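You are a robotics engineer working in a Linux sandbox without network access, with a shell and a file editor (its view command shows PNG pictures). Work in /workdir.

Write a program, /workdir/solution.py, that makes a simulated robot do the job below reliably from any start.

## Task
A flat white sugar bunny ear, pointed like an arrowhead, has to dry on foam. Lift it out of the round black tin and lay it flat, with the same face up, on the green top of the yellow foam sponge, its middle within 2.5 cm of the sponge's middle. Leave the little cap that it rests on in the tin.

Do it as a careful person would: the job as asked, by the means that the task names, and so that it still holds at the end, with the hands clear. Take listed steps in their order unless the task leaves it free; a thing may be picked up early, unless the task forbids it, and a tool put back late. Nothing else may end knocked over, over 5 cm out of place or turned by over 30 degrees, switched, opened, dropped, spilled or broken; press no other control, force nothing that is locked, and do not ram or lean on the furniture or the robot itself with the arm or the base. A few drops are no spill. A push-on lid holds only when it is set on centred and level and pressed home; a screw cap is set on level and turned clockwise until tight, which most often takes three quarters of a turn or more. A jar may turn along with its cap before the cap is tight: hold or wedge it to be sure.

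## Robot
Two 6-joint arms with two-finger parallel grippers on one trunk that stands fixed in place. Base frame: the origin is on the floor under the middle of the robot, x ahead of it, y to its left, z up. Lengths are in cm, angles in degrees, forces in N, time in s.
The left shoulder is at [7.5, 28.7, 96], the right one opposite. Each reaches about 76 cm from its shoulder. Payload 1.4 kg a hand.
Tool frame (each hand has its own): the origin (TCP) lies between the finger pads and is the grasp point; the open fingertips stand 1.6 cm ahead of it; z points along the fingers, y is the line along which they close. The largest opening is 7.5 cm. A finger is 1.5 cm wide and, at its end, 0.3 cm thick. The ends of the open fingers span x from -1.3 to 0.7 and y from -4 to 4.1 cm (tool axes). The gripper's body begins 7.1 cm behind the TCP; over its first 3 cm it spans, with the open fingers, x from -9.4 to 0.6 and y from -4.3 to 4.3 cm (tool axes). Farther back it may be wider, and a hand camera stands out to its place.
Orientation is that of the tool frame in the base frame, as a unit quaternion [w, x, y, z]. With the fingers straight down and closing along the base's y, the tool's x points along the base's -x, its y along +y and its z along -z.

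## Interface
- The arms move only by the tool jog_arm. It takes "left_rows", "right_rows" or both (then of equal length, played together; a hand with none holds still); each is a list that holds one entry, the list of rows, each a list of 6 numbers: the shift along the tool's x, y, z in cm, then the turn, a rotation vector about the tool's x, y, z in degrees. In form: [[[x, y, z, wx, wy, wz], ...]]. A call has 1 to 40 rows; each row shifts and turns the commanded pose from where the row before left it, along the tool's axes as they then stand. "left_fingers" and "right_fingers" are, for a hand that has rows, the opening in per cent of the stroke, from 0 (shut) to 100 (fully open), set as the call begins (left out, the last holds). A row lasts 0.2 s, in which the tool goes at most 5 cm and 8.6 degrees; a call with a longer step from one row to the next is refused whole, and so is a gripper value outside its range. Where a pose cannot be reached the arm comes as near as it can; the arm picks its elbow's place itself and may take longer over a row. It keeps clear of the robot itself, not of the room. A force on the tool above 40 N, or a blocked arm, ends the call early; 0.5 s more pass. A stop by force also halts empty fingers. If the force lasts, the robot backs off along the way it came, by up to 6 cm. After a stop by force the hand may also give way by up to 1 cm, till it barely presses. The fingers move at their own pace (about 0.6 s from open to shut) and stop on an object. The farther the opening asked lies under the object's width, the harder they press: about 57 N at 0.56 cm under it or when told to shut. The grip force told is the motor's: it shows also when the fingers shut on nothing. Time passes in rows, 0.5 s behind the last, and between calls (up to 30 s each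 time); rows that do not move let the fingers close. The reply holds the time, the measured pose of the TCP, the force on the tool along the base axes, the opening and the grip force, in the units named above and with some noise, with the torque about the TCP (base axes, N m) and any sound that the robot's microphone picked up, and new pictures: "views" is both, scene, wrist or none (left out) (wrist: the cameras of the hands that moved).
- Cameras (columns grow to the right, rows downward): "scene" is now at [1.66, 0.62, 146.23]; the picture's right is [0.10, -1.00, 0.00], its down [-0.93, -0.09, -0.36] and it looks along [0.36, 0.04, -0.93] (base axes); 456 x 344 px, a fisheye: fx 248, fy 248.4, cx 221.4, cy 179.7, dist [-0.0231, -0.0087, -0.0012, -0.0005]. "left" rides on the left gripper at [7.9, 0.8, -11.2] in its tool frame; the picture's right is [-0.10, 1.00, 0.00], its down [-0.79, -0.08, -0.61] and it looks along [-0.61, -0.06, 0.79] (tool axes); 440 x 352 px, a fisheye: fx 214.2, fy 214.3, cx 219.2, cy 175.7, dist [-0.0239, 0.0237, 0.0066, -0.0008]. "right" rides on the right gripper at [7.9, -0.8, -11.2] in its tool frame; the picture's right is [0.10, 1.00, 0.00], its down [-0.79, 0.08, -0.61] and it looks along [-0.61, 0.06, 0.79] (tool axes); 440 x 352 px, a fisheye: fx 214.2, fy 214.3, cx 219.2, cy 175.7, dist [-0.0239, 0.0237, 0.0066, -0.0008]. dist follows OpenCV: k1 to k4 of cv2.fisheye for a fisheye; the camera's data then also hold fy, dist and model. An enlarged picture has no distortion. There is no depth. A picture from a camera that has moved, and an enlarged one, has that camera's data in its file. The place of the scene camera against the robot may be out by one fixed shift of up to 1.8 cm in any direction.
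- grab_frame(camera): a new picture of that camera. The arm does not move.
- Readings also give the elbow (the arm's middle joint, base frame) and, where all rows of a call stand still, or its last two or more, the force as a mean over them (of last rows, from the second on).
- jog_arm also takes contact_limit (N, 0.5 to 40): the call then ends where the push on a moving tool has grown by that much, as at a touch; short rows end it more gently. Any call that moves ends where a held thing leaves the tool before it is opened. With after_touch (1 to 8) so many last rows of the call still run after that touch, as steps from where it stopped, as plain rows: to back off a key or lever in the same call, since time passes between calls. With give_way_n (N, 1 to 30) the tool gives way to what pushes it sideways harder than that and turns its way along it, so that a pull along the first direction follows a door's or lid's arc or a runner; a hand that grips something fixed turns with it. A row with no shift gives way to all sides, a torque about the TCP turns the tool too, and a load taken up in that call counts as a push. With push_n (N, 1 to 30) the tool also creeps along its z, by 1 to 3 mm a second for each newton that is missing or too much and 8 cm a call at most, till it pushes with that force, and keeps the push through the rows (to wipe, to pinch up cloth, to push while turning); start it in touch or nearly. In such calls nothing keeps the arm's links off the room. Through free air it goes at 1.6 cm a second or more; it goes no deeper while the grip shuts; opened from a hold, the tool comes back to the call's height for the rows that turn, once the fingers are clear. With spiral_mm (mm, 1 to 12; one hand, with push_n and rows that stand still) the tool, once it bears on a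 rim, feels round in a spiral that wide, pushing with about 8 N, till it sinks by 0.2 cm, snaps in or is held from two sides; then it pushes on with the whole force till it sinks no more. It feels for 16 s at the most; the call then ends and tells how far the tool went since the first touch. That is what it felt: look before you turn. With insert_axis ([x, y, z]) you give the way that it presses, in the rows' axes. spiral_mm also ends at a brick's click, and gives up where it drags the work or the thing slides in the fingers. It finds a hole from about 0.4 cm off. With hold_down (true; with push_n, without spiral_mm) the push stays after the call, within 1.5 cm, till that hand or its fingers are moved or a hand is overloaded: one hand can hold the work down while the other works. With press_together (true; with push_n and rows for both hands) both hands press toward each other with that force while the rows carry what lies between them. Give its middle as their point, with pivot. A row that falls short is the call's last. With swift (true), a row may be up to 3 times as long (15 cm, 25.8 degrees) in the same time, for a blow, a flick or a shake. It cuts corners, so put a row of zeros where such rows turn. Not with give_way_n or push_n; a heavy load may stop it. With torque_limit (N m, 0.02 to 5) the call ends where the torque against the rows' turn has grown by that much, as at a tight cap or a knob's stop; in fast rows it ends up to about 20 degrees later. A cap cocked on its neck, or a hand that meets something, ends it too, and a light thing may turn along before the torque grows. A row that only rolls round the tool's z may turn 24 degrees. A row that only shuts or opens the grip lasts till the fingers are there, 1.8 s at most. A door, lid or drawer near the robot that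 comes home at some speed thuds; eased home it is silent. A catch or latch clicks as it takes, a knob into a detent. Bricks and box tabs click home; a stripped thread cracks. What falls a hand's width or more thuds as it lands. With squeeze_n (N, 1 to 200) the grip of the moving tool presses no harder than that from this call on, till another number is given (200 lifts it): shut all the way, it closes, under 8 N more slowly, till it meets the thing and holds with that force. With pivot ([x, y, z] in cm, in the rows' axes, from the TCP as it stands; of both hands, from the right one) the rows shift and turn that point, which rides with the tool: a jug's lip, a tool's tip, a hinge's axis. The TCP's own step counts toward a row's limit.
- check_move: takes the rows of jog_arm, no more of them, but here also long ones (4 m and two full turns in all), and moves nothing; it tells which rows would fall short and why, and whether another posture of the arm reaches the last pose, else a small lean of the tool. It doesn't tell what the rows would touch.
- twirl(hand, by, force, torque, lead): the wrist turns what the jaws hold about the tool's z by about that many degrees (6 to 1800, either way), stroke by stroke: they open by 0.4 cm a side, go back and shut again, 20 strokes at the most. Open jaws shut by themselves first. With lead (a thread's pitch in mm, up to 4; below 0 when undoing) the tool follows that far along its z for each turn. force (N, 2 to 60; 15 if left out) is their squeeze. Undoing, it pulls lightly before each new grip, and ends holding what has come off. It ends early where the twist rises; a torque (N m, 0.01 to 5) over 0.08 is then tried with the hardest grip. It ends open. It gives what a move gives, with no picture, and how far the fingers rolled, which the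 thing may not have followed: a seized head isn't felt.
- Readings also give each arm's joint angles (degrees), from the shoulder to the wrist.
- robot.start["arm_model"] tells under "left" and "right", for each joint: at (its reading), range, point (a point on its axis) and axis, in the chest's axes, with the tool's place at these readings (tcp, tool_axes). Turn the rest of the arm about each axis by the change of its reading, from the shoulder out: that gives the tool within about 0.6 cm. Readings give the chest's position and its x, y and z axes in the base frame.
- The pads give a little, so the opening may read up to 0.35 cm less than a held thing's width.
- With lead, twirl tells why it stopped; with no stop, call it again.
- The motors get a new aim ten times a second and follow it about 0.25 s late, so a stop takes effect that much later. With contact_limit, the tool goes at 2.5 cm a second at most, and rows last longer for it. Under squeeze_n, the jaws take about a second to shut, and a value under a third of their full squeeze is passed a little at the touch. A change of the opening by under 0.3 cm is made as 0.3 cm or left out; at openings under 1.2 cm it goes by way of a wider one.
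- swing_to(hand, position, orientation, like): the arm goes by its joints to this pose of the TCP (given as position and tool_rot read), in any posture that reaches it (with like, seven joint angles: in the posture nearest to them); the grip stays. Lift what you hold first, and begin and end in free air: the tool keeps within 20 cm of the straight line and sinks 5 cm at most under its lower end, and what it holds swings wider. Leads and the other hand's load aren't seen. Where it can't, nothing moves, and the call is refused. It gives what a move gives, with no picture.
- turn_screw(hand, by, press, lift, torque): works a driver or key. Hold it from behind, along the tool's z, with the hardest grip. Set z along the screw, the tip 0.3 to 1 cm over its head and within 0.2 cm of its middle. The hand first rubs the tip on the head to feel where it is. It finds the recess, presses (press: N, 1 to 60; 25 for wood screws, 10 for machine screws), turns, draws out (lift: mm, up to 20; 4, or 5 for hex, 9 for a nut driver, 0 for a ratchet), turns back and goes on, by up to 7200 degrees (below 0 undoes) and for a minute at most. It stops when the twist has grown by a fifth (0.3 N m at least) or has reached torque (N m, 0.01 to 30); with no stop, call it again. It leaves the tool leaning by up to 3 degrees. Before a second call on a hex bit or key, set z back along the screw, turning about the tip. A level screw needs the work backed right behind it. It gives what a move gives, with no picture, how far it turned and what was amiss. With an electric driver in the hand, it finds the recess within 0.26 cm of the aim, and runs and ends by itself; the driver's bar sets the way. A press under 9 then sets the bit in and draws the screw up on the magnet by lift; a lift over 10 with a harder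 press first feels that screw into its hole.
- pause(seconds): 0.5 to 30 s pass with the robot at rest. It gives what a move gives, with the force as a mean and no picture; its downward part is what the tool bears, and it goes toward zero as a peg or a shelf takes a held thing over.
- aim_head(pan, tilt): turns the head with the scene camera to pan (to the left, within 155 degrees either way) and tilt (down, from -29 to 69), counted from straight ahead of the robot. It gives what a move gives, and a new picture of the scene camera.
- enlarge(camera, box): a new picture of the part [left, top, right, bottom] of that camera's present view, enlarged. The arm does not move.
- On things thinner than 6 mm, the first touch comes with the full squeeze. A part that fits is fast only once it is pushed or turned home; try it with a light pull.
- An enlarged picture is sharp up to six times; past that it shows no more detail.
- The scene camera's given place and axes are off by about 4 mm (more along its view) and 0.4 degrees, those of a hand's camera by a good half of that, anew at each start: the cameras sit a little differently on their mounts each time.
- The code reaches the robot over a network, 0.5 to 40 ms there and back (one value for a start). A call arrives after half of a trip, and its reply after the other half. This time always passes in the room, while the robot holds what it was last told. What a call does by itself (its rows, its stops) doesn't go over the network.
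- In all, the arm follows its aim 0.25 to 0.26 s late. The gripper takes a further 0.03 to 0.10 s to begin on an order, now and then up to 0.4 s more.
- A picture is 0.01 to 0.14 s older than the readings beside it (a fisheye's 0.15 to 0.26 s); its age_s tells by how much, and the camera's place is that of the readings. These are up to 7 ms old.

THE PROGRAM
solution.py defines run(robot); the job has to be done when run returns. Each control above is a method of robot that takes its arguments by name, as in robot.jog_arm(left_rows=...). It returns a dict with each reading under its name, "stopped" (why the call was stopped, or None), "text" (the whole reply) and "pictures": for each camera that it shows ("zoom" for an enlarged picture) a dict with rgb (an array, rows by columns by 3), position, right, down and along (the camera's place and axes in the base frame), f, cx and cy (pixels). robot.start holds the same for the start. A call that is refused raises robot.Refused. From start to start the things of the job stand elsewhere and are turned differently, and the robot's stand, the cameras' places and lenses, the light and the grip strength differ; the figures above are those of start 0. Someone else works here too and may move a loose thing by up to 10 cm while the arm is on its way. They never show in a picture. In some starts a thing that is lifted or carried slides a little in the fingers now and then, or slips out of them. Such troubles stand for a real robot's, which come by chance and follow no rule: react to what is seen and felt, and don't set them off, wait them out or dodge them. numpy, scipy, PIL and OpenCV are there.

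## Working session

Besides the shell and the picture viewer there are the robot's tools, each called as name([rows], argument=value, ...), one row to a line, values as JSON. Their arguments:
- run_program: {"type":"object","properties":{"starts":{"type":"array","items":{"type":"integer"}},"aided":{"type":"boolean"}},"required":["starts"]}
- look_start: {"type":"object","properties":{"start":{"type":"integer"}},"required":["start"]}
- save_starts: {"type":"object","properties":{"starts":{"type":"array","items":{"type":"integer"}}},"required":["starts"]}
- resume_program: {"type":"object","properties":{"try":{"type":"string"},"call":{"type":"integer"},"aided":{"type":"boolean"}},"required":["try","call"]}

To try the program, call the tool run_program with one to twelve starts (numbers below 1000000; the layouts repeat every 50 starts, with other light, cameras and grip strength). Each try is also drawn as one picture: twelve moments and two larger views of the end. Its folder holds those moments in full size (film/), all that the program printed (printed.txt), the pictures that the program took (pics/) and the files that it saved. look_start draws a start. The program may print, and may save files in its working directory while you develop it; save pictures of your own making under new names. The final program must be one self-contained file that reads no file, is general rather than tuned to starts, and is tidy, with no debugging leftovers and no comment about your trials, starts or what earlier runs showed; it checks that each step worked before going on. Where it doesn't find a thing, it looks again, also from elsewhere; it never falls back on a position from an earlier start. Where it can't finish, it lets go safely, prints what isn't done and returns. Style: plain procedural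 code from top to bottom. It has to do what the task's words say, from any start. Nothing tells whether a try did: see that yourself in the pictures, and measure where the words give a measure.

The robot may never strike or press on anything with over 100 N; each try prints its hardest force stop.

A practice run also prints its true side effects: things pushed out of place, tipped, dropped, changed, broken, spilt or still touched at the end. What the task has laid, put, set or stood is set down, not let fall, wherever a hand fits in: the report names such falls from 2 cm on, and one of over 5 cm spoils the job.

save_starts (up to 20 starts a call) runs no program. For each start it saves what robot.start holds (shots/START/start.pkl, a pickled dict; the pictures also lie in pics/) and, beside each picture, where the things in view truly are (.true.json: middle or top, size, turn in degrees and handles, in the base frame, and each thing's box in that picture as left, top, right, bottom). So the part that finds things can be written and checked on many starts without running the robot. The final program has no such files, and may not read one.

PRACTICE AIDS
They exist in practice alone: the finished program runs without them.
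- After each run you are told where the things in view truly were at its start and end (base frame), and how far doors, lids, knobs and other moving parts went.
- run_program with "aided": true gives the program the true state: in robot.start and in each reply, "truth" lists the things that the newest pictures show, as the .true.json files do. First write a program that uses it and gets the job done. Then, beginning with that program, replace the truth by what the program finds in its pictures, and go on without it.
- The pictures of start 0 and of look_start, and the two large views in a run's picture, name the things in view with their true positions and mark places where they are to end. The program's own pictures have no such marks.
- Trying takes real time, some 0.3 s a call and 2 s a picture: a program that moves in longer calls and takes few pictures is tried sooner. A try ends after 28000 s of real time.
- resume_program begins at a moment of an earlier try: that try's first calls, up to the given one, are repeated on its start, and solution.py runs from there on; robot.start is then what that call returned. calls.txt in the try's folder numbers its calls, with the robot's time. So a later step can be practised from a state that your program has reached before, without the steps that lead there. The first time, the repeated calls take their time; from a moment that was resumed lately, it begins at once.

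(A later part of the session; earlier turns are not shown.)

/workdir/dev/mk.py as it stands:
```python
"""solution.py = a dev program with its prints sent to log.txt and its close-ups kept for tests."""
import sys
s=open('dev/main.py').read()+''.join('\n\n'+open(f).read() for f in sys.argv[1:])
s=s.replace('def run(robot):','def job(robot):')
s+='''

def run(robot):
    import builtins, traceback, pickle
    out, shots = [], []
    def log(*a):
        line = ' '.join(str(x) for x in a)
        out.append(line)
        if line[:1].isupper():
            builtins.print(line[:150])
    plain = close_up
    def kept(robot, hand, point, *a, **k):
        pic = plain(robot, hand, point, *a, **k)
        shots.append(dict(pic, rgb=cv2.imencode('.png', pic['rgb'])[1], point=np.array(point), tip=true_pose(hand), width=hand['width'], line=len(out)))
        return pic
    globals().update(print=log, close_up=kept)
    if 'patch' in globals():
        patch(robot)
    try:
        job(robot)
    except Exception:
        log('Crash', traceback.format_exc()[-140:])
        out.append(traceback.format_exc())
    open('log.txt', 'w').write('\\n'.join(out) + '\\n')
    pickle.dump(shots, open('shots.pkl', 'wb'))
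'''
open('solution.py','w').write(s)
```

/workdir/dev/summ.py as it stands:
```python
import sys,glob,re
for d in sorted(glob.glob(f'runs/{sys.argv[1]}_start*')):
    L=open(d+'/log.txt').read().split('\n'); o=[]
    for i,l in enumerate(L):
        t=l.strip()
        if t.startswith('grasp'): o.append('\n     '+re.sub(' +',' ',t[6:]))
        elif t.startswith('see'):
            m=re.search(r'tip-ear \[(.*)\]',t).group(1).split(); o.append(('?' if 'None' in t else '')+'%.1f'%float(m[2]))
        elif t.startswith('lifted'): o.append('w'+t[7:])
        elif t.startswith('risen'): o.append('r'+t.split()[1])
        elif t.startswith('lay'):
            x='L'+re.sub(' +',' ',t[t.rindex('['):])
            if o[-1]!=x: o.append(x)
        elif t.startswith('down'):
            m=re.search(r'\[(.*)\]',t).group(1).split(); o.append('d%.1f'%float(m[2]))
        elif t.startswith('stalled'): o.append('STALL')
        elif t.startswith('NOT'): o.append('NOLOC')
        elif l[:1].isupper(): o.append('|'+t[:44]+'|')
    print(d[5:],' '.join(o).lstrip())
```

run_program(starts=[224,225,226,227,228,229,256,257,267,276,255,273])

```text
start 224: the program ran to its end; ended at 76 s after 51 calls; force stops 0; side effects: none; picture: runs/039_start224/film.png
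truly, at the start (base frame, cm): sugar bunny ear middle [51.0, -7.1, 77.7], turned 0.0 degrees; sponge middle [52.4, 13.2, 77.6]; cake tin middle [51.0, -7.1, 79.7], turned -90.0 degrees; ramekin middle [67.5, -4.6, 78.3], turned -90.0 degrees
truly, at the end (base frame, cm): sugar bunny ear middle [52.5, 13.4, 79.4], turned -61.0 degrees; sponge middle [52.4, 13.2, 77.6]
truly, parts that move: golden syrup bottle flip lid turns from 0 (shut) to 150 (open) degrees: -0 at the start, -0 to -0 on the way, -0 at the end
Done: the ear lies on the sponge, 0.4 cm from its middle.

start 225: the program ran to its end; ended at 78 s after 49 calls; force stops 0; side effects: none; picture: runs/039_start225/film.png
truly, at the start (base frame, cm): sugar bunny ear middle [40.0, -12.0, 77.7], turned 0.0 degrees; sponge middle [35.5, 9.0, 77.6]; cake tin middle [40.0, -12.0, 79.7], turned -90.0 degrees; lid middle [40.0, -12.0, 76.9], turned -90.0 degrees; ramekin middle [56.5, -9.5, 78.3], turned -90.0 degrees; golden syrup bottle middle [67.0, -15.0, 84.3], turned -70.0 degrees; tub lid middle [60.5, 11.5, 76.4], turned -90.0 degrees
truly, at the end (base frame, cm): sugar bunny ear middle [35.6, 8.9, 79.4], turned -36.0 degrees; sponge middle [35.5, 9.0, 77.6]; cake tin middle [40.0, -12.0, 79.7], turned -90.0 degrees; lid middle [39.5, -12.1, 76.9], turned -92.0 degrees; candy eye middle [64.8, 49.2, 76.5], turned -90.0 degrees
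truly, parts that move: golden syrup bottle flip lid turns from 0 (shut) to 150 (open) degrees: -0 at the start, -0 to -0 on the way, -0 at the end
Done: the ear lies on the sponge, 0.3 cm from its middle.

start 226: the program ran to its end; ended at 75 s after 51 calls; force stops 0; side effects: none; picture: runs/039_start226/film.png
truly, at the start (base frame, cm): sugar bunny ear middle [56.0, -8.8, 77.7], turned 0.0 degrees; sponge middle [60.7, 9.9, 77.6]; cake tin middle [56.0, -8.8, 79.7], turned -90.0 degrees
truly, at the end (base frame, cm): sugar bunny ear middle [60.3, 9.7, 79.4], turned -64.0 degrees; sponge middle [60.5, 9.7, 77.6]
truly, parts that move: golden syrup bottle flip lid turns from 0 (shut) to 150 (open) degrees: -0 at the start, -0 to -0 on the way, -0 at the end
Done: the ear lies on the sponge, 0.1 cm from its middle.

start 227: the program ran to its end; ended at 78 s after 58 calls; force stops 0; side effects: none; picture: runs/039_start227/film.png
truly, at the start (base frame, cm): sugar bunny ear middle [49.4, -7.0, 77.7], turned 0.0 degrees; sponge middle [49.9, 10.3, 77.6]; cake tin middle [49.4, -7.0, 79.7], turned -90.0 degrees; lid middle [49.4, -7.0, 76.9], turned -90.0 degrees; ramekin middle [65.9, -4.5, 78.3], turned -90.0 degrees
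truly, at the end (base frame, cm): sugar bunny ear middle [50.0, 10.2, 79.4], turned -58.0 degrees; sponge middle [49.9, 10.3, 77.6]
truly, parts that move: golden syrup bottle flip lid turns from 0 (shut) to 150 (open) degrees: -0 at the start, -0 to -0 on the way, -0 at the end
Done: the ear lies on the sponge, 0.3 cm from its middle.

start 228: the program ran to its end; ended at 76 s after 49 calls; force stops 0; side effects: none; picture: runs/039_start228/film.png
truly, at the start (base frame, cm): sugar bunny ear middle [51.0, -23.5, 77.7], turned 0.0 degrees; sponge middle [57.1, 5.5, 77.6]; cake tin middle [51.0, -23.5, 79.7], turned -90.0 degrees
truly, at the end (base frame, cm): sugar bunny ear middle [56.7, 5.3, 79.4], turned -69.0 degrees; sponge middle [56.8, 5.3, 77.6]; cake tin middle [51.0, -23.5, 79.7], turned -90.0 degrees; lid middle [50.4, -23.5, 76.9], turned -91.0 degrees
truly, parts that move: golden syrup bottle flip lid turns from 0 (shut) to 150 (open) degrees: -0 at the start, -0 to -0 on the way, -0 at the end
Done: the ear lies on the sponge, 0.1 cm from its middle.

start 229: the program ran to its end; ended at 68 s after 49 calls; force stops 0; side effects: none; picture: runs/039_start229/film.png
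truly, at the start (base frame, cm): sugar bunny ear middle [43.0, -12.0, 77.7], turned 0.0 degrees; sponge middle [40.9, 11.0, 77.6]; cake tin middle [43.0, -12.0, 79.7], turned -90.0 degrees; lid middle [43.0, -12.0, 76.9], turned -90.0 degrees; tub lid middle [63.5, 11.5, 76.4], turned -90.0 degrees; ramekin middle [59.5, -9.5, 78.3], turned -90.0 degrees
truly, at the end (base frame, cm): sugar bunny ear middle [40.8, 10.7, 79.4], turned -42.0 degrees; sponge middle [40.9, 10.9, 77.6]; cake tin middle [43.0, -12.0, 79.7], turned -90.0 degrees
truly, parts that move: golden syrup bottle flip lid turns from 0 (shut) to 150 (open) degrees: -0 at the start, -0 to -0 on the way, -0 at the end
Done: the ear lies on the sponge, 0.1 cm from its middle.

start 256: the program ran to its end; ended at 66 s after 49 calls; force stops 0; side effects: none; picture: runs/039_start256/film.png
truly, at the start (base frame, cm): sponge middle [57.0, 14.3, 77.6]; cake tin middle [56.0, -14.0, 79.7], turned -90.0 degrees
truly, at the end (base frame, cm): sugar bunny ear middle [56.8, 14.3, 79.4], turned -44.0 degrees; sponge middle [56.9, 14.2, 77.6]
truly, parts that move: golden syrup bottle flip lid turns from 0 (shut) to 150 (open) degrees: -0 at the start, -0 to -0 on the way, -0 at the end
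Done: the ear lies on the sponge, 0.2 cm from its middle.

start 257: the program ran to its end; ended at 72 s after 53 calls; force stops 0; side effects: none; picture: runs/039_start257/film.png
truly, at the start (base frame, cm): sugar bunny ear middle [51.0, -12.9, 77.7], turned 0.0 degrees; sponge middle [59.5, 20.4, 77.6]; cake tin middle [51.0, -12.9, 79.7], turned -90.0 degrees; lid middle [51.0, -12.9, 76.9], turned -90.0 degrees
truly, at the end (base frame, cm): sugar bunny ear middle [59.2, 20.3, 79.4], turned 78.0 degrees; sponge middle [59.5, 20.4, 77.6]
truly, parts that move: golden syrup bottle flip lid turns from 0 (shut) to 150 (open) degrees: -0 at the start, -0 to -0 on the way, -0 at the end
Done: the ear lies on the sponge, 0.1 cm from its middle.

start 267: the program ran to its end; ended at 78 s after 51 calls; force stops 0; side effects: none; picture: runs/039_start267/film.png
truly, at the start (base frame, cm): sugar bunny ear middle [45.2, -7.0, 77.7], turned 0.0 degrees; sponge middle [50.4, 27.9, 77.6]; cake tin middle [45.2, -7.0, 79.7], turned -90.0 degrees; lid middle [45.2, -7.0, 76.9], turned -90.0 degrees; tub lid middle [65.7, 16.5, 76.4], turned -90.0 degrees; ramekin middle [61.7, -4.5, 78.3], turned -90.0 degrees
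truly, at the end (base frame, cm): sugar bunny ear middle [50.2, 27.9, 79.4], turned 87.0 degrees; sponge middle [50.3, 28.0, 77.6]
truly, parts that move: golden syrup bottle flip lid turns from 0 (shut) to 150 (open) degrees: -0 at the start, -0 to -0 on the way, -0 at the end
Done: the ear lies on the sponge, 0.0 cm from its middle.

start 276: the program ran to its end; ended at 70 s after 50 calls; force stops 0; side effects: none; picture: runs/039_start276/film.png
truly, at the start (base frame, cm): sugar bunny ear middle [56.0, -8.8, 77.7], turned 0.0 degrees; sponge middle [60.7, 9.9, 77.6]; cake tin middle [56.0, -8.8, 79.7], turned -90.0 degrees
truly, at the end (base frame, cm): sugar bunny ear middle [60.1, 9.1, 79.4], turned -62.0 degrees; sponge middle [60.8, 9.2, 77.6]
truly, parts that move: golden syrup bottle flip lid turns from 0 (shut) to 150 (open) degrees: -0 at the start, -0 to -0 on the way, -0 at the end
Done: the ear lies on the sponge, 0.3 cm from its middle.

start 255: the program ran to its end; ended at 184 s after 124 calls; force stops 0; side effects: none; picture: runs/039_start255/film.png
truly, at the start (base frame, cm): sugar bunny ear middle [55.5, -12.0, 77.7], turned 0.0 degrees; sponge middle [50.3, 22.9, 77.6]
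truly, at the end (base frame, cm): sugar bunny ear middle [50.2, 23.0, 79.4], turned -130.0 degrees; sponge middle [50.3, 22.9, 77.6]
truly, parts that move: golden syrup bottle flip lid turns from 0 (shut) to 150 (open) degrees: -0 at the start, -0 to -0 on the way, -0 at the end
The right hand stopped early: stopped in row 5 (right hand): the held thing left the tool; the commanded pose is now the measured one
The right hand stopped early: stopped in row 7 (right hand): the held thing left the tool; the commanded pose is now the measured one
Done: the ear lies on the sponge, 0.2 cm from its middle.

start 273: the program ran to its end; ended at 224 s after 160 calls; force stops 0; side effects: none; picture: runs/039_start273/film.png
truly, at the start (base frame, cm): sugar bunny ear middle [51.0, -4.1, 77.7], turned 0.0 degrees; sponge middle [58.4, 12.4, 77.6]; cake tin middle [51.0, -4.1, 79.7], turned -90.0 degrees
truly, at the end (base frame, cm): sugar bunny ear middle [55.9, 10.7, 79.4], turned 158.0 degrees; sponge middle [55.7, 10.7, 77.6]
truly, parts that move: golden syrup bottle flip lid turns from 0 (shut) to 150 (open) degrees: -0 at the start, -0 to -0 on the way, -0 at the end
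The left hand stopped early: stopped in row 12 (left hand): the held thing left the tool; the commanded pose is now the measured one
The left hand stopped early: stopped in row 8 (left hand): the held thing left the tool; the commanded pose is now the measured one
Done: the ear lies on the sponge, 0.5 cm from its middle.
```

```bash
cd /workdir && python dev/summ.py 038;python dev/summ.py 039; grep -v located runs/039_start273/log.txt | cut -c1-260 | head -120
```

```text
038_start212 right 3.61 [90. 25. 0.] slack 8.4 0.8 -0.1 -0.5 -0.8 w3.4 r3.4 L[49.79 53. ] L[49.79 50. ] d1.7 d0.9 d0.6 d0.2 |Done: the ear lies on the sponge, 0.0 cm fro|
038_start213 right 1.94 [90. 20. 0.] slack 6.6 0.8 0.0 -0.6 -0.8 w3.4 r3.4 L[35.58 26. ] L[50.58 29. ] d1.6 d1.5 d-0.2 |Done: the ear lies on the sponge, 0.2 cm fro|
038_start214 right 3.96 [90. 25. -5.] slack 7.3 0.8 -0.0 -0.6 -0.8 w3.39 r3.39 L[47.87 50. ] d1.9 d0.2 |Done: the ear lies on the sponge, 0.3 cm fro|
038_start215 right 1.34 [90. 20. 0.] slack 8.4 0.9 -0.1 -0.7 -1.0 w3.41 r3.41 L[33.67 29. ] d1.5 d1.3 d0.1 |Done: the ear lies on the sponge, 0.1 cm fro|
038_start216 right 0.65 [90. 17.5 0. ] slack 11.7 0.8 0.5 -0.1 -0.7 -0.8 w3.38 r3.38 L[45.25 17. ] d1.8 d0.8 d0.3 |Done: the ear lies on the sponge, 0.1 cm fro|
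038_start217 left 1.7 [270. 22.5 0. ] slack 2.2 0.5 0.5 0.5 0.5 -0.0 -0.9 -1.0 w3.42 r3.44 L[-2.6 23. ] d1.8 d0.9 d0.3 |Done: the ear lies on the sponge, 0.2 cm fro|
038_start218 right 1.71 [90. 22.5 0. ] slack 7.5 0.9 -0.2 -0.7 -0.8 w3.4 r3.4 L[53.56 35. ] d1.1 d1.1 d-0.0 |Done: the ear lies on the sponge, 0.1 cm fro|
038_start219 right 2.5 [90. 22.5 0. ] slack 8.0 0.8 -0.0 -0.7 -0.9 w3.39 r3.39 L[52.18 44. ] d2.1 d0.8 d0.6 d0.4 |Done: the ear lies on the sponge, 0.3 cm fro|
038_start220 right 3.09 [90. 25. -5.] slack 6.1 0.8 -0.1 -0.6 -0.8 w3.41 r3.41 L[40.86 44. ] d2.1 d0.3 |Done: the ear lies on the sponge, 0.2 cm fro|
038_start221 right 1.12 [90. 20. 0.] slack 11.4 0.8 -0.1 -0.7 -0.7 w3.39 r3.39 L[43.05 26. ] d2.0 d0.9 d0.3 |Done: the ear lies on the sponge, 0.1 cm fro|
038_start222 right 2.61 [90. 25. 0.] slack 5.5 0.9 0.0 -0.7 -1.0 w3.42 r3.45 L[47.6 38. ] d1.9 d0.7 d0.7 d0.6 d0.1 |Done: the ear lies on the sponge, 0.3 cm fro|
038_start223 left 2.1 [270. 22.5 5. ] slack 2.9 0.8 -0.1 -0.8 -0.8 w3.38 r3.38 L[-19.28 26. ] d1.6 d0.9 d0.3 |Done: the ear lies on the sponge, 0.0 cm fro|
039_start224 right 2.57 [90. 25. 0.] slack 6.4 0.7 -0.1 -0.6 -0.9 w3.4 r3.4 L[28.34 38. ] d1.9 d0.7 d0.6 d0.7 d0.1 |Done: the ear lies on the sponge, 0.4 cm fro|
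039_start225 right 0.61 [90. 17.5 0. ] slack 16.0 0.7 -0.1 -0.6 -0.8 w3.38 r3.38 L[53.47 20. ] d1.8 d0.9 d0.2 |Done: the ear lies on the sponge, 0.3 cm fro|
039_start226 right 6.8 [ 90. 25. -10.] slack 3.0 1.0 0.6 -0.1 -0.5 -0.6 w3.38 r3.38 L[20.69 56. ] d1.8 d1.6 d0.2 |Done: the ear lies on the sponge, 0.1 cm fro|
039_start227 right 2.39 [90. 25. 0.] slack 5.7 0.9 0.4 0.3 0.2 0.1 -0.5 -0.7 -0.8 w3.38 r3.38 L[27.81 32. ] d1.5 d1.0 d0.6 d-0.1 |Done: the ear lies on the sponge, 0.3 cm fro|
039_start228 right 1.64 [90. 22.5 0. ] slack 9.8 0.7 -0.2 -0.7 -0.9 w3.38 r3.38 L[35.14 35. ] d1.8 d1.3 d0.2 |Done: the ear lies on the sponge, 0.1 cm fro|
039_start229 right 0.96 [90. 20. 0.] slack 12.5 0.9 -0.1 -0.5 -0.9 w3.4 r3.4 L[49.15 26. ] d1.9 d0.9 d0.2 |Done: the ear lies on the sponge, 0.1 cm fro|
039_start255 right 5.19 [90. 25. -5.] slack 3.4 0.9 -0.1 -0.7 -0.8 w3.39 r3.38 L[49.47 53. ] |The right hand stopped early: stopped in row| 
     right 19.62 [225. 10. 0.] slack 4.7 ?1.3 ?0.3 ?0.1 ?0.1 ?0.1 ?0.1 |The right hand stopped early: stopped in row| w0.0 r0.0 
     right 11.23 [180. 10. 0.] slack 3.1 1.5 0.9 0.6 3.7 ?0.1 w2.06 r2.06 L[49.48 53. ] d1.7 d0.7 d0.5 |Done: the ear lies on the sponge, 0.2 cm fro|
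039_start256 right 4.3 [90. 25. -5.] slack 3.9 0.7 0.1 -0.6 -0.8 w3.4 r3.4 L[40.75 50. ] d1.9 d1.5 d0.2 |Done: the ear lies on the sponge, 0.2 cm fro|
039_start257 left 8.61 [270. 30. 10.] slack 1.7 1.2 ?-0.1 ?-0.1 ?-0.4 ?-0.5 ?-0.4 w3.37 r3.37 L[-11.53 32. ] d1.7 d1.0 d0.2 |Done: the ear lies on the sponge, 0.1 cm fro|
039_start267 left 1.52 [270. 22.5 0. ] slack 2.7 1.0 0.2 0.1 -0.6 -1.0 w3.41 r3.41 L[-0.87 23. ] d1.8 d0.8 d0.3 |Done: the ear lies on the sponge, 0.0 cm fro|
039_start273 left 2.1 [270. 20. 5.] slack 2.4 1.0 -0.1 -0.2 -0.8 -0.8 w3.39 r3.41 L[-20.49 26. ] |The left hand stopped early: stopped in row | 
     left 31.96 [114. 0. 0.] slack 4.1 ?1.4 ?0.9 ?0.4 ?0.3 ?0.2 ?0.3 |The left hand stopped early: stopped in row | w0.0 r0.0 
     left 25.01 [165. 2.5 0. ] slack 3.2 ?1.5 ?0.8 ?0.4 ?0.4 ?0.3 ?0.3 w2.06 r2.08 L[-20.97 20. ] d1.9 d0.7 d0.7 d-0.1 
     left 2.49 [180. 20. 0.] slack 2.1 1.1 0.7 0.2 -0.1 -0.0 w2.06 r2.06 L[-22.85 26. ] d1.4 d0.9 d0.2 |Done: the ear lies on the sponge, 0.5 cm fro|
039_start276 right 7.16 [ 90. 22.5 -10. ] slack 2.7 0.8 -0.1 -0.5 -0.6 w3.37 r3.37 L[20.17 56. ] d0.9 d1.2 d1.1 d-0.1 |Done: the ear lies on the sponge, 0.3 cm fro|
      tin score 0.5 0.21
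      cap area 0.1 r 0.44 [49.94 -4.76 77.5 ]
      ear scores [0.81 0.76 0.   1.   1.   0.  ]
   scene tin [50.48 -6.08 83.5 ] sponge [58.   10.56 79.2   3.03] ear [50.77 -5.83 77.5   6.26  0.    0.  ] None
   plan [58.   10.56 79.2   3.03] [2.09 5.09]
      tips left 0 68 [ 0.78 -0.23  1.68]
   approach 89.0 [50.78 -5.87 77.54  6.27 -0.   -0.  ] 1.0
      pink 0.31
   grasp left 2.1 [270.  20.   5.] slack 2.4
   approach 88.0 [50.82 -5.82 77.51  6.27  0.   -0.  ] 1.0
      pink 0.32
   approach 83.5 [50.78 -5.85 77.49  6.27  0.   -0.  ] 1.0
      pink 0.31
   approach 80.5 [50.73 -5.92 77.5   6.27 -0.   -0.  ] 1.0
      pink 0.34
      see [50.87 -5.79 77.5   6.28 -0.   -0.  ] 1.0 w 4.8 tip-ear [0.02 0.34 0.98]
      see [50.92 -5.79 77.52  6.28  0.   -0.  ] 1.0 w 4.8 tip-ear [-0.06  0.41 -0.07]
      see [50.94 -5.72 77.51  6.28  0.   -0.  ] 1.0 w 4.8 tip-ear [ 0.1   0.28 -0.23]
      see [50.96 -5.75 77.47  6.28  0.   -0.  ] 1.0 w 4.8 tip-ear [ 0.01  0.38 -0.76]
      see [50.86 -5.76 77.44  6.28  0.   -0.  ] 1.0 w 3.38 tip-ear [ 0.1   0.41 -0.78]
   lifted 3.39
   risen 3.41 [49.02 -3.86 86.14]
   lay 0.68 [58.   10.56 79.2 ] [-20.49  26.  ]
The left hand stopped early: stopped in row 12 (left hand): the held thing left the tool; the commanded pose is now the measured one
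       ['t: 48.0', "left joints allow a turn about the tool's z of: [110.0, -130.0]", 'heard: thud', 'stopped in row 12 (left hand): the held thing left the tool; the commanded pose is now the measured one'] [22.3, 46.6, 0.0, 61.6, 44.2, 85.5, -9.1] tip [55.73
      tin score 0.51 0.22
      cap area 7.1 r 1.6 [50.27 -5.85 77.5 ]
      ear scores [0.4  0.53 0.6  0.47 0.9  0.86]
   scene tin [50.48 -6.08 83.5 ] sponge [58.08 10.51 79.2   3.04] ear [52.16  5.59 76.    5.9   0.    0.  ] None
   plan [58.08 10.51 79.2   3.04] [29.84   inf]
   approach 89.0 [52.19  5.51 75.94  5.68  0.   -0.  ] 1.0
      pink 0.4
   grasp left 31.96 [114.   0.   0.] slack 4.1
   approach 88.0 None 0
   approach 82.0 None 0
   approach 79.0 None 0
      see None 0 w 4.66 tip-ear [-0.01 -0.77  1.44]
      see None 0 w 4.66 tip-ear [ 0.06 -0.92  0.87]
      see None 0 w 4.66 tip-ear [ 0.11 -1.14  0.37]
      see None 0 w 4.66 tip-ear [ 0.16 -1.08  0.26]
      see None 0 w 4.66 tip-ear [ 0.17 -1.08  0.25]
      see None 0 w 2.1 tip-ear [ 0.63 -1.37  0.34]
The left hand stopped early: stopped in row 8 (left hand): the held thing left the tool; the commanded pose is now the measured one
       ['t: 96.2', "left joints allow a turn about the tool's z of: [70.0, -10.0]", 'stopped in row 8 (left hand): the held thing left the tool; the commanded pose is now the measured one'] [21.8, 57.6, 0.0, 63.6, 53.6, 87.9, 103.5] tip [51.95  4.3  77.07] sla
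   lifted 0.0
   risen 0.0 [51.95  4.3  77.07]
      tin score 0.51 0.22
      cap area 7.1 r 1.62 [50.24 -6.02 77.5 ]
      ear scores [0.36 0.47 0.47 0.53 0.75 0.76]
   scene tin [50.48 -6.32 83.5 ] sponge [58.09 10.03 79.2   2.9 ] ear [53.11  5.05 76.    4.78  0.    0.  ] None
   plan [58.09 10.03 79.2   2.9 ] [23.34   inf]
   approach 89.0 [53.11  5.11 75.83  4.82  0.    0.  ] 0.82
      pink 0.4
   grasp left 25.01 [165.    2.5   0. ] slack 3.2
   approach 88.0 None 0
   approach 82.0 None 0
   approach 79.0 None 0
      see None 0 w 3.57 tip-ear [-0.18 -0.31  1.54]
      see None 0 w 3.57 tip-ear [-0.02 -0.6   0.78]
      see None 0 w 3.55 tip-ear [ 0.15 -0.62  0.4 ]
      see None 0 w 3.55 tip-ear [ 0.16 -0.59  0.36]
      see None 0 w 3.55 tip-ear [ 0.16 -0.58  0.34]
      see None 0 w 2.08 tip-ear [ 0.08 -0.67  0.32]
   lifted 2.06
   risen 2.08 [51.53  5.08 85.76]
   lay 2.64 [58.09 10.03 79.2 ] [-20.97  20.  ]
      sponge [58.15  9.26 79.2   2.54] w 2.08
   lay 2.64 [58.09 10.03 79.2 ] [-20.97  20.  ]
      sponge [58.1   9.3  79.2   2.55] w 2.08
      down [0.12 0.02 1.87] 2.08
      down [0.01 0.08 0.72] 2.08
      down [ 0.16 -0.11  0.68] 2.08
      down [ 0.24 -0.11 -0.11] 2.08
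      tin score 0.51 0.22
      cap area 7.1 r 1.63 [50.24 -6.08 77.5 ]
      ear scores [0.39 0.46 0.   0.53 0.92 0.97]
   scene tin [50.48 -6.32 83.5 ] sponge [55.97  8.94 79.2   2.65] ear [58.52  9.95 79.2   2.94  0.    0.  ] None
   plan [55.97  8.94 79.2   2.65] [2.56  inf]
   approach 89.0 [58.51  9.93 79.21  2.92  0.    0.  ] 1.0
      pink 0.12
   grasp left 2.49 [180.  20.   0.] slack 2.1
   approach 88.0 [58.54  9.95 79.19  2.92  0.    0.  ] 1.0
      pink 0.12
   approach 85.2 [58.52  9.92 79.26  2.92  0.    0.  ] 1.0
      pink 0.11
   approach 82.2 [58.42  9.97 79.3   2.91  0.01  0.01] 1.0
      pink 0.24
      see [58.61  9.92 79.17  2.92 -0.01  0.  ] 1.0 w 3.38 tip-ear [0.09 0.08 1.11]
      see [58.66  9.91 79.17  2.92 -0.01  0.  ] 1.0 w 3.38 tip-ear [0.13 0.06 0.7 ]
      see [58.66  9.87 79.14  2.91 -0.01  0.  ] 1.0 w 3.38 tip-ear [0.24 0.01 0.18]
      see [58.63  9.85 79.18  2.92 -0.    0.  ] 1.0 w 3.38 tip-ear [ 0.28  0.   -0.08]
      see [58.7   9.79 79.12  2.92 -0.   -0.02] 0.97 w 2.06 tip-ear [ 0.25 -0.06 -0.04]
   lifted 2.06
   risen 2.06 [56.31 10.89 85.9 ]
   lay 0.95 [55.97  8.94 79.2 ] [-22.85  26.  ]
      sponge [55.4   8.84 79.2   2.76] w 2.06
   lay 0.95 [55.97  8.94 79.2 ] [-22.85  26.  ]
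      sponge [55.16  8.95 79.2   2.73] w 2.06
      down [0.07 0.17 1.39] 2.06
      down [0.04 0.07 0.95] 2.06
      down [-0.02 -0.03  0.23] 2.06
      tin score 0.51 0.23
      cap area 7.1 r 1.62 [50.26 -6.05 77.5 ]
      ear scores [0.44 0.42 0.   0.53 1.   1.  ]
   scene tin [50.48 -6.32 83.5 ] sponge [55.43  8.89 79.2   2.76] ear [55.98  8.92 79.2   2.74  0.    0.  ] None
Done: the ear lies on the sponge, 0.5 cm from its middle.
```

```bash
cd /workdir && grep -v located runs/039_start255/log.txt | cut -c1-260 | head -120; ls runs/039_start255; cat runs/039_start255/calls.txt | head -60
```

```text
      tin score 0.57 0.21
      cap area 1.4 r 1.29 [ 55.16 -12.44  77.5 ]
      ear scores [0.69 0.76 0.44 1.   1.   0.  ]
   scene tin [ 55.52 -13.16  83.5 ] sponge [50.2  21.71 79.2   1.66] ear [ 55.85 -13.07  77.5    6.25   0.     0.  ] None
   plan [50.2  21.71 79.2   1.66] [18.99  5.37]
      tips right 0 68 [0.22 0.07 2.09]
   approach 89.0 [ 55.78 -13.    77.48   6.28   0.     0.  ] 1.0
      pink 0.27
   grasp right 5.19 [90. 25. -5.] slack 3.4
   approach 88.0 [ 55.8  -13.07  77.51   6.29   0.     0.  ] 1.0
      pink 0.25
   approach 83.5 [ 55.83 -13.04  77.49   6.28   0.     0.01] 1.0
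      pink 0.27
   approach 80.5 [ 55.83 -13.15  77.55   6.28   0.     0.01] 1.0
      pink 0.29
      see [ 55.82 -12.99  77.45   6.27   0.01   0.01] 1.0 w 4.8 tip-ear [ 0.04 -0.57  0.93]
      see [ 55.8  -12.98  77.41   6.26   0.01   0.01] 1.0 w 4.8 tip-ear [ 0.06 -0.57 -0.07]
      see [ 55.79 -13.01  77.41   6.26   0.01   0.01] 1.0 w 4.8 tip-ear [ 0.05 -0.54 -0.73]
      see [ 55.72 -12.97  77.38   6.26   0.     0.01] 1.0 w 3.39 tip-ear [ 0.08 -0.53 -0.79]
   lifted 3.39
   risen 3.38 [ 54.86 -13.93  85.99]
   lay 5.87 [50.2  21.71 79.2 ] [49.47 53.  ]
The right hand stopped early: stopped in row 5 (right hand): the held thing left the tool; the commanded pose is now the measured one
       ['t: 43.0', "right joints allow a turn about the tool's z of: [170.0, -70.0]", 'heard: thud', 'stopped in row 5 (right hand): the held thing left the tool; the commanded pose is now the measured one'] [27.0, 48.7, 0.0, 61.2, 47.0, 70.0, -48.8] tip [53.1
      tin score 0.56 0.21
      cap area 8.4 r 1.78 [ 55.22 -13.04  77.5 ]
      ear scores [0.51 0.61 0.44 0.62 0.71 0.  ]
   scene tin [ 55.64 -13.04  83.5 ] sponge [50.19 21.71 79.2   1.67] ear None None
      tin score 0.56 0.19
      cap area 8.4 r 1.79 [ 55.26 -12.99  77.5 ]
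      ear scores [0.   0.57 0.4  0.69 0.64 0.22]
   scene tin [ 55.64 -12.92  83.5 ] sponge [50.24 21.75 79.2   1.66] ear None None
      tin score 0.56 0.25
      cap area 8.2 r 1.75 [ 55.19 -13.17  77.5 ]
      ear scores [0.58 0.47 0.44 0.76 0.81 0.  ]
   scene tin [ 55.52 -13.28  83.5 ] sponge [50.15 21.6  79.2   1.67] ear [ 50.87 -14.62  76.4    2.47   0.     0.  ] None
   plan [50.15 21.6  79.2   1.67] [  inf 18.87]
   approach 89.0 [ 50.84 -14.48  76.18   2.48   0.    -0.  ] 1.0
      pink 0.29
   grasp right 19.62 [225.  10.   0.] slack 4.7
   approach 88.0 [ 51.28 -15.18  76.49   2.48   0.    -0.  ] 1.0
      pink 0.29
   approach 82.4 [ 50.79 -14.65  76.4    2.49   0.    -0.  ] 1.0
      pink 0.32
   approach 79.4 [ 50.79 -14.63  76.45   2.48   0.    -0.  ] 0.68
      pink 0.27
      see None 0 w 4.18 tip-ear [-0.76 -0.25  1.31]
      see None 0 w 4.18 tip-ear [-0.79 -0.28  0.33]
      see None 0 w 4.18 tip-ear [-0.77 -0.25  0.1 ]
      see None 0 w 4.18 tip-ear [-0.78 -0.24  0.09]
      see None 0 w 4.18 tip-ear [-0.79 -0.24  0.08]
      see None 0 w 2.18 tip-ear [-0.55 -0.35  0.11]
The right hand stopped early: stopped in row 7 (right hand): the held thing left the tool; the commanded pose is now the measured one
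       ['t: 110.2', "right joints allow a turn about the tool's z of: [110.0, -130.0]", 'stopped in row 7 (right hand): the held thing left the tool; the commanded pose is now the measured one'] [20.3, 57.0, 0.0, 63.7, 53.3, 94.4, 11.0] tip [ 49.5  -15.14  77.
   lifted 0.0
   risen 0.0 [ 49.5  -15.14  77.18]
      tin score 0.56 0.22
      cap area 8.3 r 1.76 [ 55.16 -13.1   77.5 ]
      ear scores [0.61 0.68 0.42 0.81 0.81 0.14]
   scene tin [ 55.52 -12.92  83.5 ] sponge [50.19 21.71 79.2   1.67] ear [ 51.7  -14.82  76.4    3.34   0.     0.  ] None
   plan [50.19 21.71 79.2   1.67] [71.33 10.93]
   approach 89.0 [ 51.89 -14.71  76.2    3.37  -0.    -0.  ] 1.0
      pink 0.29
   grasp right 11.23 [180.  10.   0.] slack 3.1
   approach 88.0 [ 51.66 -14.78  76.45   3.37   0.    -0.  ] 1.0
      pink 0.28
   approach 82.4 [ 51.64 -14.84  76.37   3.37  -0.     0.  ] 1.0
      pink 0.3
   approach 79.4 [ 51.63 -14.84  76.52   3.36   0.     0.  ] 1.0
      pink 0.32
      see [ 51.68 -14.79  76.39   3.35   0.    -0.  ] 0.82 w 3.47 tip-ear [ 0.1  -0.05  1.47]
      see [ 51.66 -14.82  76.38   3.36   0.     0.  ] 0.62 w 3.47 tip-ear [-0.15 -0.12  0.94]
      see [ 54.22 -13.75  73.76   2.43   0.09  -0.16] 0.53 w 3.47 tip-ear [-0.04 -0.04  0.58]
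      see [ 55.44 -13.48  72.79   2.66   0.32   0.  ] 0.69 w 3.47 tip-ear [-3.78 -1.31  3.67]
      see None 0 w 2.06 tip-ear [0.05 0.11 0.07]
   lifted 2.06
   risen 2.06 [ 50.09 -15.23  86.18]
   lay 11.4 [50.19 21.71 79.2 ] [49.48 53.  ]
      sponge [50.13 21.32 79.2   1.65] w 2.06
   lay 11.49 [50.19 21.71 79.2 ] [49.48 53.  ]
      sponge [49.88 20.76 79.2   1.65] w 2.06
      down [ 0.03 -0.13  1.72] 2.06
      down [-0.02 -0.1   0.66] 2.06
      down [0.05 0.05 0.48] 2.06
      tin score 0.57 0.21
      cap area 8.3 r 1.77 [ 55.21 -13.06  77.5 ]
      ear scores [0.43 0.43 0.42 0.53 1.   1.  ]
   scene tin [ 55.52 -13.04  83.5 ] sponge [50.19 21.71 79.2   1.67] ear [50.35 21.82 79.2   4.01  0.    0.  ] None
Done: the ear lies on the sponge, 0.2 cm from its middle.
calls.txt
film
film.png
log.txt
pics
printed.txt
shots.pkl
solution.py
1 2.3 s jog_arm
2 3.7 s jog_arm
3 5.1 s aim_head
4 5.2 s enlarge
5 5.2 s enlarge
6 5.2 s enlarge
7 8.8 s grab_frame
8 9.5 s grab_frame
9 13.1 s jog_arm
10 14.6 s jog_arm
11 14.7 s enlarge
12 14.7 s enlarge
13 21.0 s jog_arm
14 21.0 s grab_frame
15 21.5 s enlarge
16 23.2 s jog_arm
17 24.9 s jog_arm
18 25.0 s enlarge
19 26.4 s jog_arm
20 26.5 s enlarge
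21 27.9 s jog_arm
22 27.9 s enlarge
23 30.4 s jog_arm
24 30.4 s enlarge
25 32.1 s jog_arm
26 32.1 s enlarge
27 33.5 s jog_arm
28 33.6 s enlarge
29 36.3 s jog_arm
30 36.3 s enlarge
31 38.8 s jog_arm
32 40.5 s jog_arm
33 43.0 s jog_arm
34 46.3 s jog_arm
35 51.1 s jog_arm
36 53.0 s jog_arm
37 54.1 s jog_arm
38 59.7 s jog_arm
39 60.7 s aim_head
40 60.8 s enlarge
41 60.8 s enlarge
42 60.9 s enlarge
43 69.3 s aim_head
44 69.4 s enlarge
45 69.4 s enlarge
46 69.5 s enlarge
47 76.2 s aim_head
48 76.2 s enlarge
49 76.3 s enlarge
50 76.3 s enlarge
51 82.8 s grab_frame
52 83.4 s grab_frame
53 89.3 s jog_arm
54 89.4 s grab_frame
55 89.9 s enlarge
56 92.8 s jog_arm
57 94.5 s jog_arm
58 94.6 s enlarge
59 96.0 s jog_arm
60 96.1 s enlarge
```

```bash
cd /workdir && cat > dev/p_sq.py <<'E'
SQUEEZE = 8.0
E
python dev/mk.py dev/p_sq.py; cat runs/039_start273/printed.txt | head -20; grep -l "left the tool" runs/0[0-3]*/printed.txt | tr '\n' ' '
```

```text
The left hand stopped early: stopped in row 12 (left hand): the held thing left the tool; the commanded pose is now the measured one
The left hand stopped early: stopped in row 8 (left hand): the held thing left the tool; the commanded pose is now the measured one
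Done: the ear lies on the sponge, 0.5 cm from its middle.
runs/007_start0/printed.txt runs/007_start3/printed.txt runs/011_start3/printed.txt runs/011_start7/printed.txt runs/014_start1/printed.txt runs/017_start20/printed.txt runs/018_start26/printed.txt runs/022_start2/printed.txt runs/022_start6/printed.txt runs/035_start11/printed.txt runs/035_start13/printed.txt runs/035_start23/printed.txt runs/035_start27/printed.txt runs/035_start4/printed.txt runs/036_start27/printed.txt runs/036_start54/printed.txt runs/037_start206/printed.txt runs/039_start255/printed.txt runs/039_start273/printed.txt 
```

run_program(starts=[206,255,273], aided=true)

```text
start 206: the program ran to its end; ended at 65 s after 49 calls; force stops 0; side effects: none; picture: runs/040_start206/film.png
truly, at the start (base frame, cm): sugar bunny ear middle [56.0, -14.0, 77.7], turned 0.0 degrees; sponge middle [57.0, 14.3, 77.6]; cake tin middle [56.0, -14.0, 79.7], turned -90.0 degrees
truly, at the end (base frame, cm): sugar bunny ear middle [56.7, 14.3, 79.4], turned -44.0 degrees; sponge middle [57.0, 14.3, 77.6]
truly, parts that move: golden syrup bottle flip lid turns from 0 (shut) to 150 (open) degrees: -0 at the start, -0 to -0 on the way, -0 at the end
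Done: the ear lies on the sponge, 0.1 cm from its middle.

start 255: the program ran to its end; ended at 68 s after 48 calls; force stops 0; side effects: none; picture: runs/040_start255/film.png
truly, at the start (base frame, cm): sugar bunny ear middle [55.5, -12.0, 77.7], turned 0.0 degrees; sponge middle [50.3, 22.9, 77.6]
truly, at the end (base frame, cm): sugar bunny ear middle [49.8, 22.8, 79.4], turned -32.0 degrees; sponge middle [50.3, 22.9, 77.6]
truly, parts that move: golden syrup bottle flip lid turns from 0 (shut) to 150 (open) degrees: -0 at the start, -0 to -0 on the way, -0 at the end
Done: the ear lies on the sponge, 0.2 cm from its middle.

start 273: the program ran to its end; ended at 69 s after 51 calls; force stops 0; side effects: none; picture: runs/040_start273/film.png
truly, at the start (base frame, cm): sugar bunny ear middle [51.0, -4.1, 77.7], turned 0.0 degrees; sponge middle [58.4, 12.4, 77.6]; cake tin middle [51.0, -4.1, 79.7], turned -90.0 degrees
truly, at the end (base frame, cm): sugar bunny ear middle [58.0, 12.4, 79.4], turned 70.0 degrees; sponge middle [58.4, 12.4, 77.6]
truly, parts that move: golden syrup bottle flip lid turns from 0 (shut) to 150 (open) degrees: -0 at the start, -0 to -0 on the way, -0 at the end
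Done: the ear lies on the sponge, 0.0 cm from its middle.
```

```bash
cd /workdir && for d in $(ls -d runs/* | awk -F_ '!s[$1]++'); do echo -n "$d: "; grep -h -o -E "SQUEEZE *= *[0-9., ]+|SQUEEZE.*= .*|squeeze_n.{0,12}" $d/solution.py | head -3 | tr '\n' ';'; echo; done; python dev/summ.py 040
```

```text
runs/002_start1: 
runs/004_start0: 
runs/005_start0: 
runs/006_start0: 
runs/007_start0: squeeze_n': squeeze};
runs/008_start0: squeeze_n': squeeze};
runs/009_start1: squeeze_n': squeeze};
runs/010_start7: SQUEEZE = 7.5, 3.0;squeeze_n': squeeze};
runs/011_start0: SQUEEZE = 7.5, 3.0;squeeze_n': squeeze};
runs/012_start0: SQUEEZE = 7.5, 3.0;squeeze_n': squeeze};
runs/013_start0: SQUEEZE = 7.5, 4.0;squeeze_n': squeeze};
runs/014_start1: SQUEEZE = 7.5, 4.0;squeeze_n': squeeze};
runs/015_start1: SQUEEZE = 7.5, 4.0;squeeze_n': squeeze};
runs/016_start10: SQUEEZE = 7.5, 4.0;squeeze_n': squeeze};
runs/017_start13: SQUEEZE = 7.5, 4.0;squeeze_n': squeeze};
runs/018_start0: SQUEEZE = 7.5, 4.0;squeeze_n': squeeze};
runs/019_start0: SQUEEZE = 7.5, 4.0;squeeze_n': squeeze};
runs/020_start10: SQUEEZE = 7.5, 4.0;squeeze_n': squeeze};
runs/021_start10: SQUEEZE = 7.5, 4.0;squeeze_n': squeeze};
runs/022_start0: SQUEEZE = 7.5, 4.0;squeeze_n': squeeze};
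runs/023_start6: 
runs/024_start6: 
runs/025_start1: SQUEEZE = 7.5, 4.0;squeeze_n': squeeze};
runs/026_start26: 
runs/027_start26: 
runs/028_start26: SQUEEZE = 7.5, 4.0;squeeze_n': squeeze};
runs/029_start7: squeeze_n=4);
runs/030_start7: squeeze_n=4);squeeze_n=4);
runs/031_start7: squeeze_n=4));
runs/032_start26: SQUEEZE = 7.5, 4.0;squeeze_n': squeeze};
runs/033_start107: SQUEEZE = 7.5, 4.0;squeeze_n': squeeze};
runs/034_start126: SQUEEZE = 7.5, 4.0;squeeze_n': squeeze};
runs/035_start0: SQUEEZE = 7.5, 4.0;squeeze_n': squeeze};
runs/036_start10: SQUEEZE = 7.5, 1.5, 4.0;squeeze_n': squeeze};
runs/037_start200: SQUEEZE = 7.5, 1.5, 4.0;squeeze_n': squeeze};
runs/038_start212: SQUEEZE = 7.5, 1.5, 4.0;squeeze_n': squeeze};
runs/039_start224: SQUEEZE = 7.5, 1.5, 4.0;squeeze_n': squeeze};
runs/040_start206: SQUEEZE = 7.5, 1.5, 4.0;squeeze_n': squeeze};SQUEEZE = 8.0;
040_start206 right 4.19 [90. 25. -5.] slack 3.9 0.8 0.0 -0.7 -0.8 w3.39 r3.4 L[41.13 50. ] d1.9 d1.4 d-0.1 |Done: the ear lies on the sponge, 0.1 cm fro|
040_start255 right 5.28 [90. 25. -5.] slack 3.3 0.6 -0.1 -0.5 -0.8 w3.39 r3.33 L[49.48 53. ] d2.2 d0.0 |Done: the ear lies on the sponge, 0.2 cm fro|
040_start273 left 2.1 [270. 20. 5.] slack 2.4 1.0 -0.3 -0.2 -0.6 -0.6 w3.38 r3.38 L[-20.49 26. ] d1.8 d0.9 d0.3 |Done: the ear lies on the sponge, 0.0 cm fro|grep: runs/002_start1/solution.py: No such file or directory
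```

run_program(starts=[206,255,273])

```text
start 206: the program ran to its end; ended at 68 s after 52 calls; force stops 0; side effects: none; picture: runs/041_start206/film.png
truly, at the start (base frame, cm): sugar bunny ear middle [56.0, -14.0, 77.7], turned 0.0 degrees; sponge middle [57.0, 14.3, 77.6]; cake tin middle [56.0, -14.0, 79.7], turned -90.0 degrees
truly, at the end (base frame, cm): sugar bunny ear middle [56.6, 14.2, 79.4], turned -47.0 degrees; sponge middle [57.0, 14.3, 77.6]
truly, parts that move: golden syrup bottle flip lid turns from 0 (shut) to 150 (open) degrees: -0 at the start, -0 to -0 on the way, -0 at the end
Done: the ear lies on the sponge, 0.1 cm from its middle.

start 255: the program ran to its end; ended at 68 s after 48 calls; force stops 0; side effects: none; picture: runs/041_start255/film.png
truly, at the start (base frame, cm): sugar bunny ear middle [55.5, -12.0, 77.7], turned 0.0 degrees; sponge middle [50.3, 22.9, 77.6]
truly, at the end (base frame, cm): sugar bunny ear middle [49.9, 22.8, 79.4], turned -38.0 degrees; sponge middle [50.3, 22.9, 77.6]
truly, parts that move: golden syrup bottle flip lid turns from 0 (shut) to 150 (open) degrees: -0 at the start, -0 to -0 on the way, -0 at the end
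Done: the ear lies on the sponge, 0.1 cm from its middle.

start 273: the program ran to its end; ended at 69 s after 51 calls; force stops 0; side effects: none; picture: runs/041_start273/film.png
truly, at the start (base frame, cm): sugar bunny ear middle [51.0, -4.1, 77.7], turned 0.0 degrees; sponge middle [58.4, 12.4, 77.6]; cake tin middle [51.0, -4.1, 79.7], turned -90.0 degrees
truly, at the end (base frame, cm): sugar bunny ear middle [58.0, 12.4, 79.4], turned 71.0 degrees; sponge middle [58.4, 12.4, 77.6]
truly, parts that move: golden syrup bottle flip lid turns from 0 (shut) to 150 (open) degrees: -0 at the start, -0 to -0 on the way, -0 at the end
Done: the ear lies on the sponge, 0.1 cm from its middle.
```

```bash
cd /workdir && grep -n -i "squeeze\|set_fingers\|fingers(" runs/00[4-9]_start*/solution.py | awk -F: '!s[$3]++' | cut -c1-200 | head -30; cat runs/007_start0/printed.txt | tail -12 | cut -c1-200; echo "SQUEEZE = 25.0" > dev/p_sq.py; python dev/mk.py dev/p_sq.py
```

```text
runs/007_start0/solution.py:299:def set_fingers(robot, hand, width, squeeze=200):
runs/007_start0/solution.py:300:    options = {hand['name'] + '_fingers': 100 * width / STROKE, 'squeeze_n': squeeze}
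runs/007_start0/solution.py:362:        set_fingers(robot, hand, STROKE)
runs/007_start0/solution.py:399:    set_fingers(robot, hand, 4.0)
runs/007_start0/solution.py:414:            set_fingers(robot, hand, 0, 4)
runs/007_start0/solution.py:417:            set_fingers(robot, hand, 3.6)
runs/008_start0/solution.py:409:    for trial, (squeeze, back, press) in enumerate([(3, 0.1, 0.2), (1.5, 0.1, 0.2), (6, 0.1, 0.2), (3, 0.0, 0.3), (3, 0.3, 0.3)]):
runs/008_start0/solution.py:410:        print('TRIAL', squeeze, back, press)
runs/008_start0/solution.py:418:        set_fingers(robot, hand, 2.4)
runs/008_start0/solution.py:423:        set_fingers(robot, hand, 0, squeeze)
runs/008_start0/solution.py:431:        set_fingers(robot, hand, 3.6)
0.05 ear [ 50.134 -18.812  76.645] [ 3.5366e+02 -7.0000e-02 -5.0000e-02] tip-ear [0.815 0.255 1.104]
   SHUT width 0.0 (array([0.81, 1.62, 1.15]), array([ 3.5318e+02, -2.3000e-01, -5.0000e-02]))
-0.02 ear [ 50.004 -18.828  76.536] [ 3.5368e+02 -3.4000e-01 -4.0000e-02] tip-ear [0.785 0.307 1.114]
-0.02 ear [ 49.764 -18.898  76.239] [ 3.5358e+02 -7.5000e-01 -5.0000e-02] tip-ear [0.787 0.31  1.105]
   SHUT width 0.73 (array([0.789, 1.736, 1.083]), array([ 3.5326e+02, -6.9000e-01, -7.0000e-02]))
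-0.1 ear [ 49.579 -18.917  75.814] [ 3.5344e+02 -1.2400e+00 -8.0000e-02] tip-ear [0.786 0.312 1.075]
right hand stopped: stopped in row 4 (right hand): the arm was blocked (hand on something outside); the commanded pose is now the measured one
-0.1 ear [ 50.49  -18.742  76.913] [ 3.5368e+02  6.3000e-01 -2.0000e-02] tip-ear [0.818 0.312 1.146]
   SHUT width 0.0 (array([0.926, 1.08 , 1.217]), array([ 3.5147e+02,  5.3000e-01, -1.0000e-02]))
-0.18 ear [ 50.396 -19.25   76.911] [ 3.5145e+02  4.3000e-01 -3.0000e-02] tip-ear [0.948 0.852 1.117]
-0.18 ear [ 50.326 -19.309  76.842] [ 3.5135e+02  3.5000e-01 -3.0000e-02] tip-ear [0.951 0.849 1.082]
   SHUT width 1.3 (array([1.054, 1.421, 1.131]), array([ 3.5119e+02,  3.7000e-01, -3.0000e-02]))
```

run_program(starts=[206,255,273,10], aided=true)

```text
start 206: the program ran to its end; ended at 71 s after 58 calls; force stops 0; side effects: none; picture: runs/042_start206/film.png
truly, at the start (base frame, cm): sugar bunny ear middle [56.0, -14.0, 77.7], turned 0.0 degrees; sponge middle [57.0, 14.3, 77.6]; cake tin middle [56.0, -14.0, 79.7], turned -90.0 degrees
truly, at the end (base frame, cm): sugar bunny ear middle [56.5, 14.2, 79.4], turned -45.0 degrees; sponge middle [56.9, 14.3, 77.6]
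truly, parts that move: golden syrup bottle flip lid turns from 0 (shut) to 150 (open) degrees: -0 at the start, -0 to -0 on the way, -0 at the end
Done: the ear lies on the sponge, 0.1 cm from its middle.

start 255: the program ran to its end; ended at 69 s after 49 calls; force stops 0; side effects: none; picture: runs/042_start255/film.png
truly, at the start (base frame, cm): sugar bunny ear middle [55.5, -12.0, 77.7], turned 0.0 degrees; sponge middle [50.3, 22.9, 77.6]
truly, at the end (base frame, cm): sugar bunny ear middle [49.9, 22.6, 79.4], turned -37.0 degrees; sponge middle [50.2, 22.8, 77.6]
truly, parts that move: golden syrup bottle flip lid turns from 0 (shut) to 150 (open) degrees: -0 at the start, -0 to -0 on the way, -0 at the end
Done: the ear lies on the sponge, 0.1 cm from its middle.

start 273: the program ran to its end; ended at 68 s after 49 calls; force stops 0; side effects: none; picture: runs/042_start273/film.png
truly, at the start (base frame, cm): sugar bunny ear middle [51.0, -4.1, 77.7], turned 0.0 degrees; sponge middle [58.4, 12.4, 77.6]; cake tin middle [51.0, -4.1, 79.7], turned -90.0 degrees
truly, at the end (base frame, cm): sugar bunny ear middle [58.1, 12.4, 79.4], turned 70.0 degrees; sponge middle [58.4, 12.4, 77.6]
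truly, parts that move: golden syrup bottle flip lid turns from 0 (shut) to 150 (open) degrees: -0 at the start, -0 to -0 on the way, -0 at the end
Done: the ear lies on the sponge, 0.2 cm from its middle.

start 10: the program ran to its end; ended at 68 s after 50 calls; force stops 0; side effects: none; picture: runs/042_start10/film.png
truly, at the start (base frame, cm): sugar bunny ear middle [51.0, -12.1, 77.7], turned 0.0 degrees; sponge middle [47.8, 10.8, 77.6]; cake tin middle [51.0, -12.1, 79.7], turned -90.0 degrees
truly, at the end (base frame, cm): sugar bunny ear middle [47.7, 10.5, 79.4], turned -44.0 degrees; sponge middle [47.8, 10.8, 77.6]
truly, parts that move: golden syrup bottle flip lid turns from 0 (shut) to 150 (open) degrees: -0 at the start, -0 to -0 on the way, -0 at the end
Done: the ear lies on the sponge, 0.2 cm from its middle.
```

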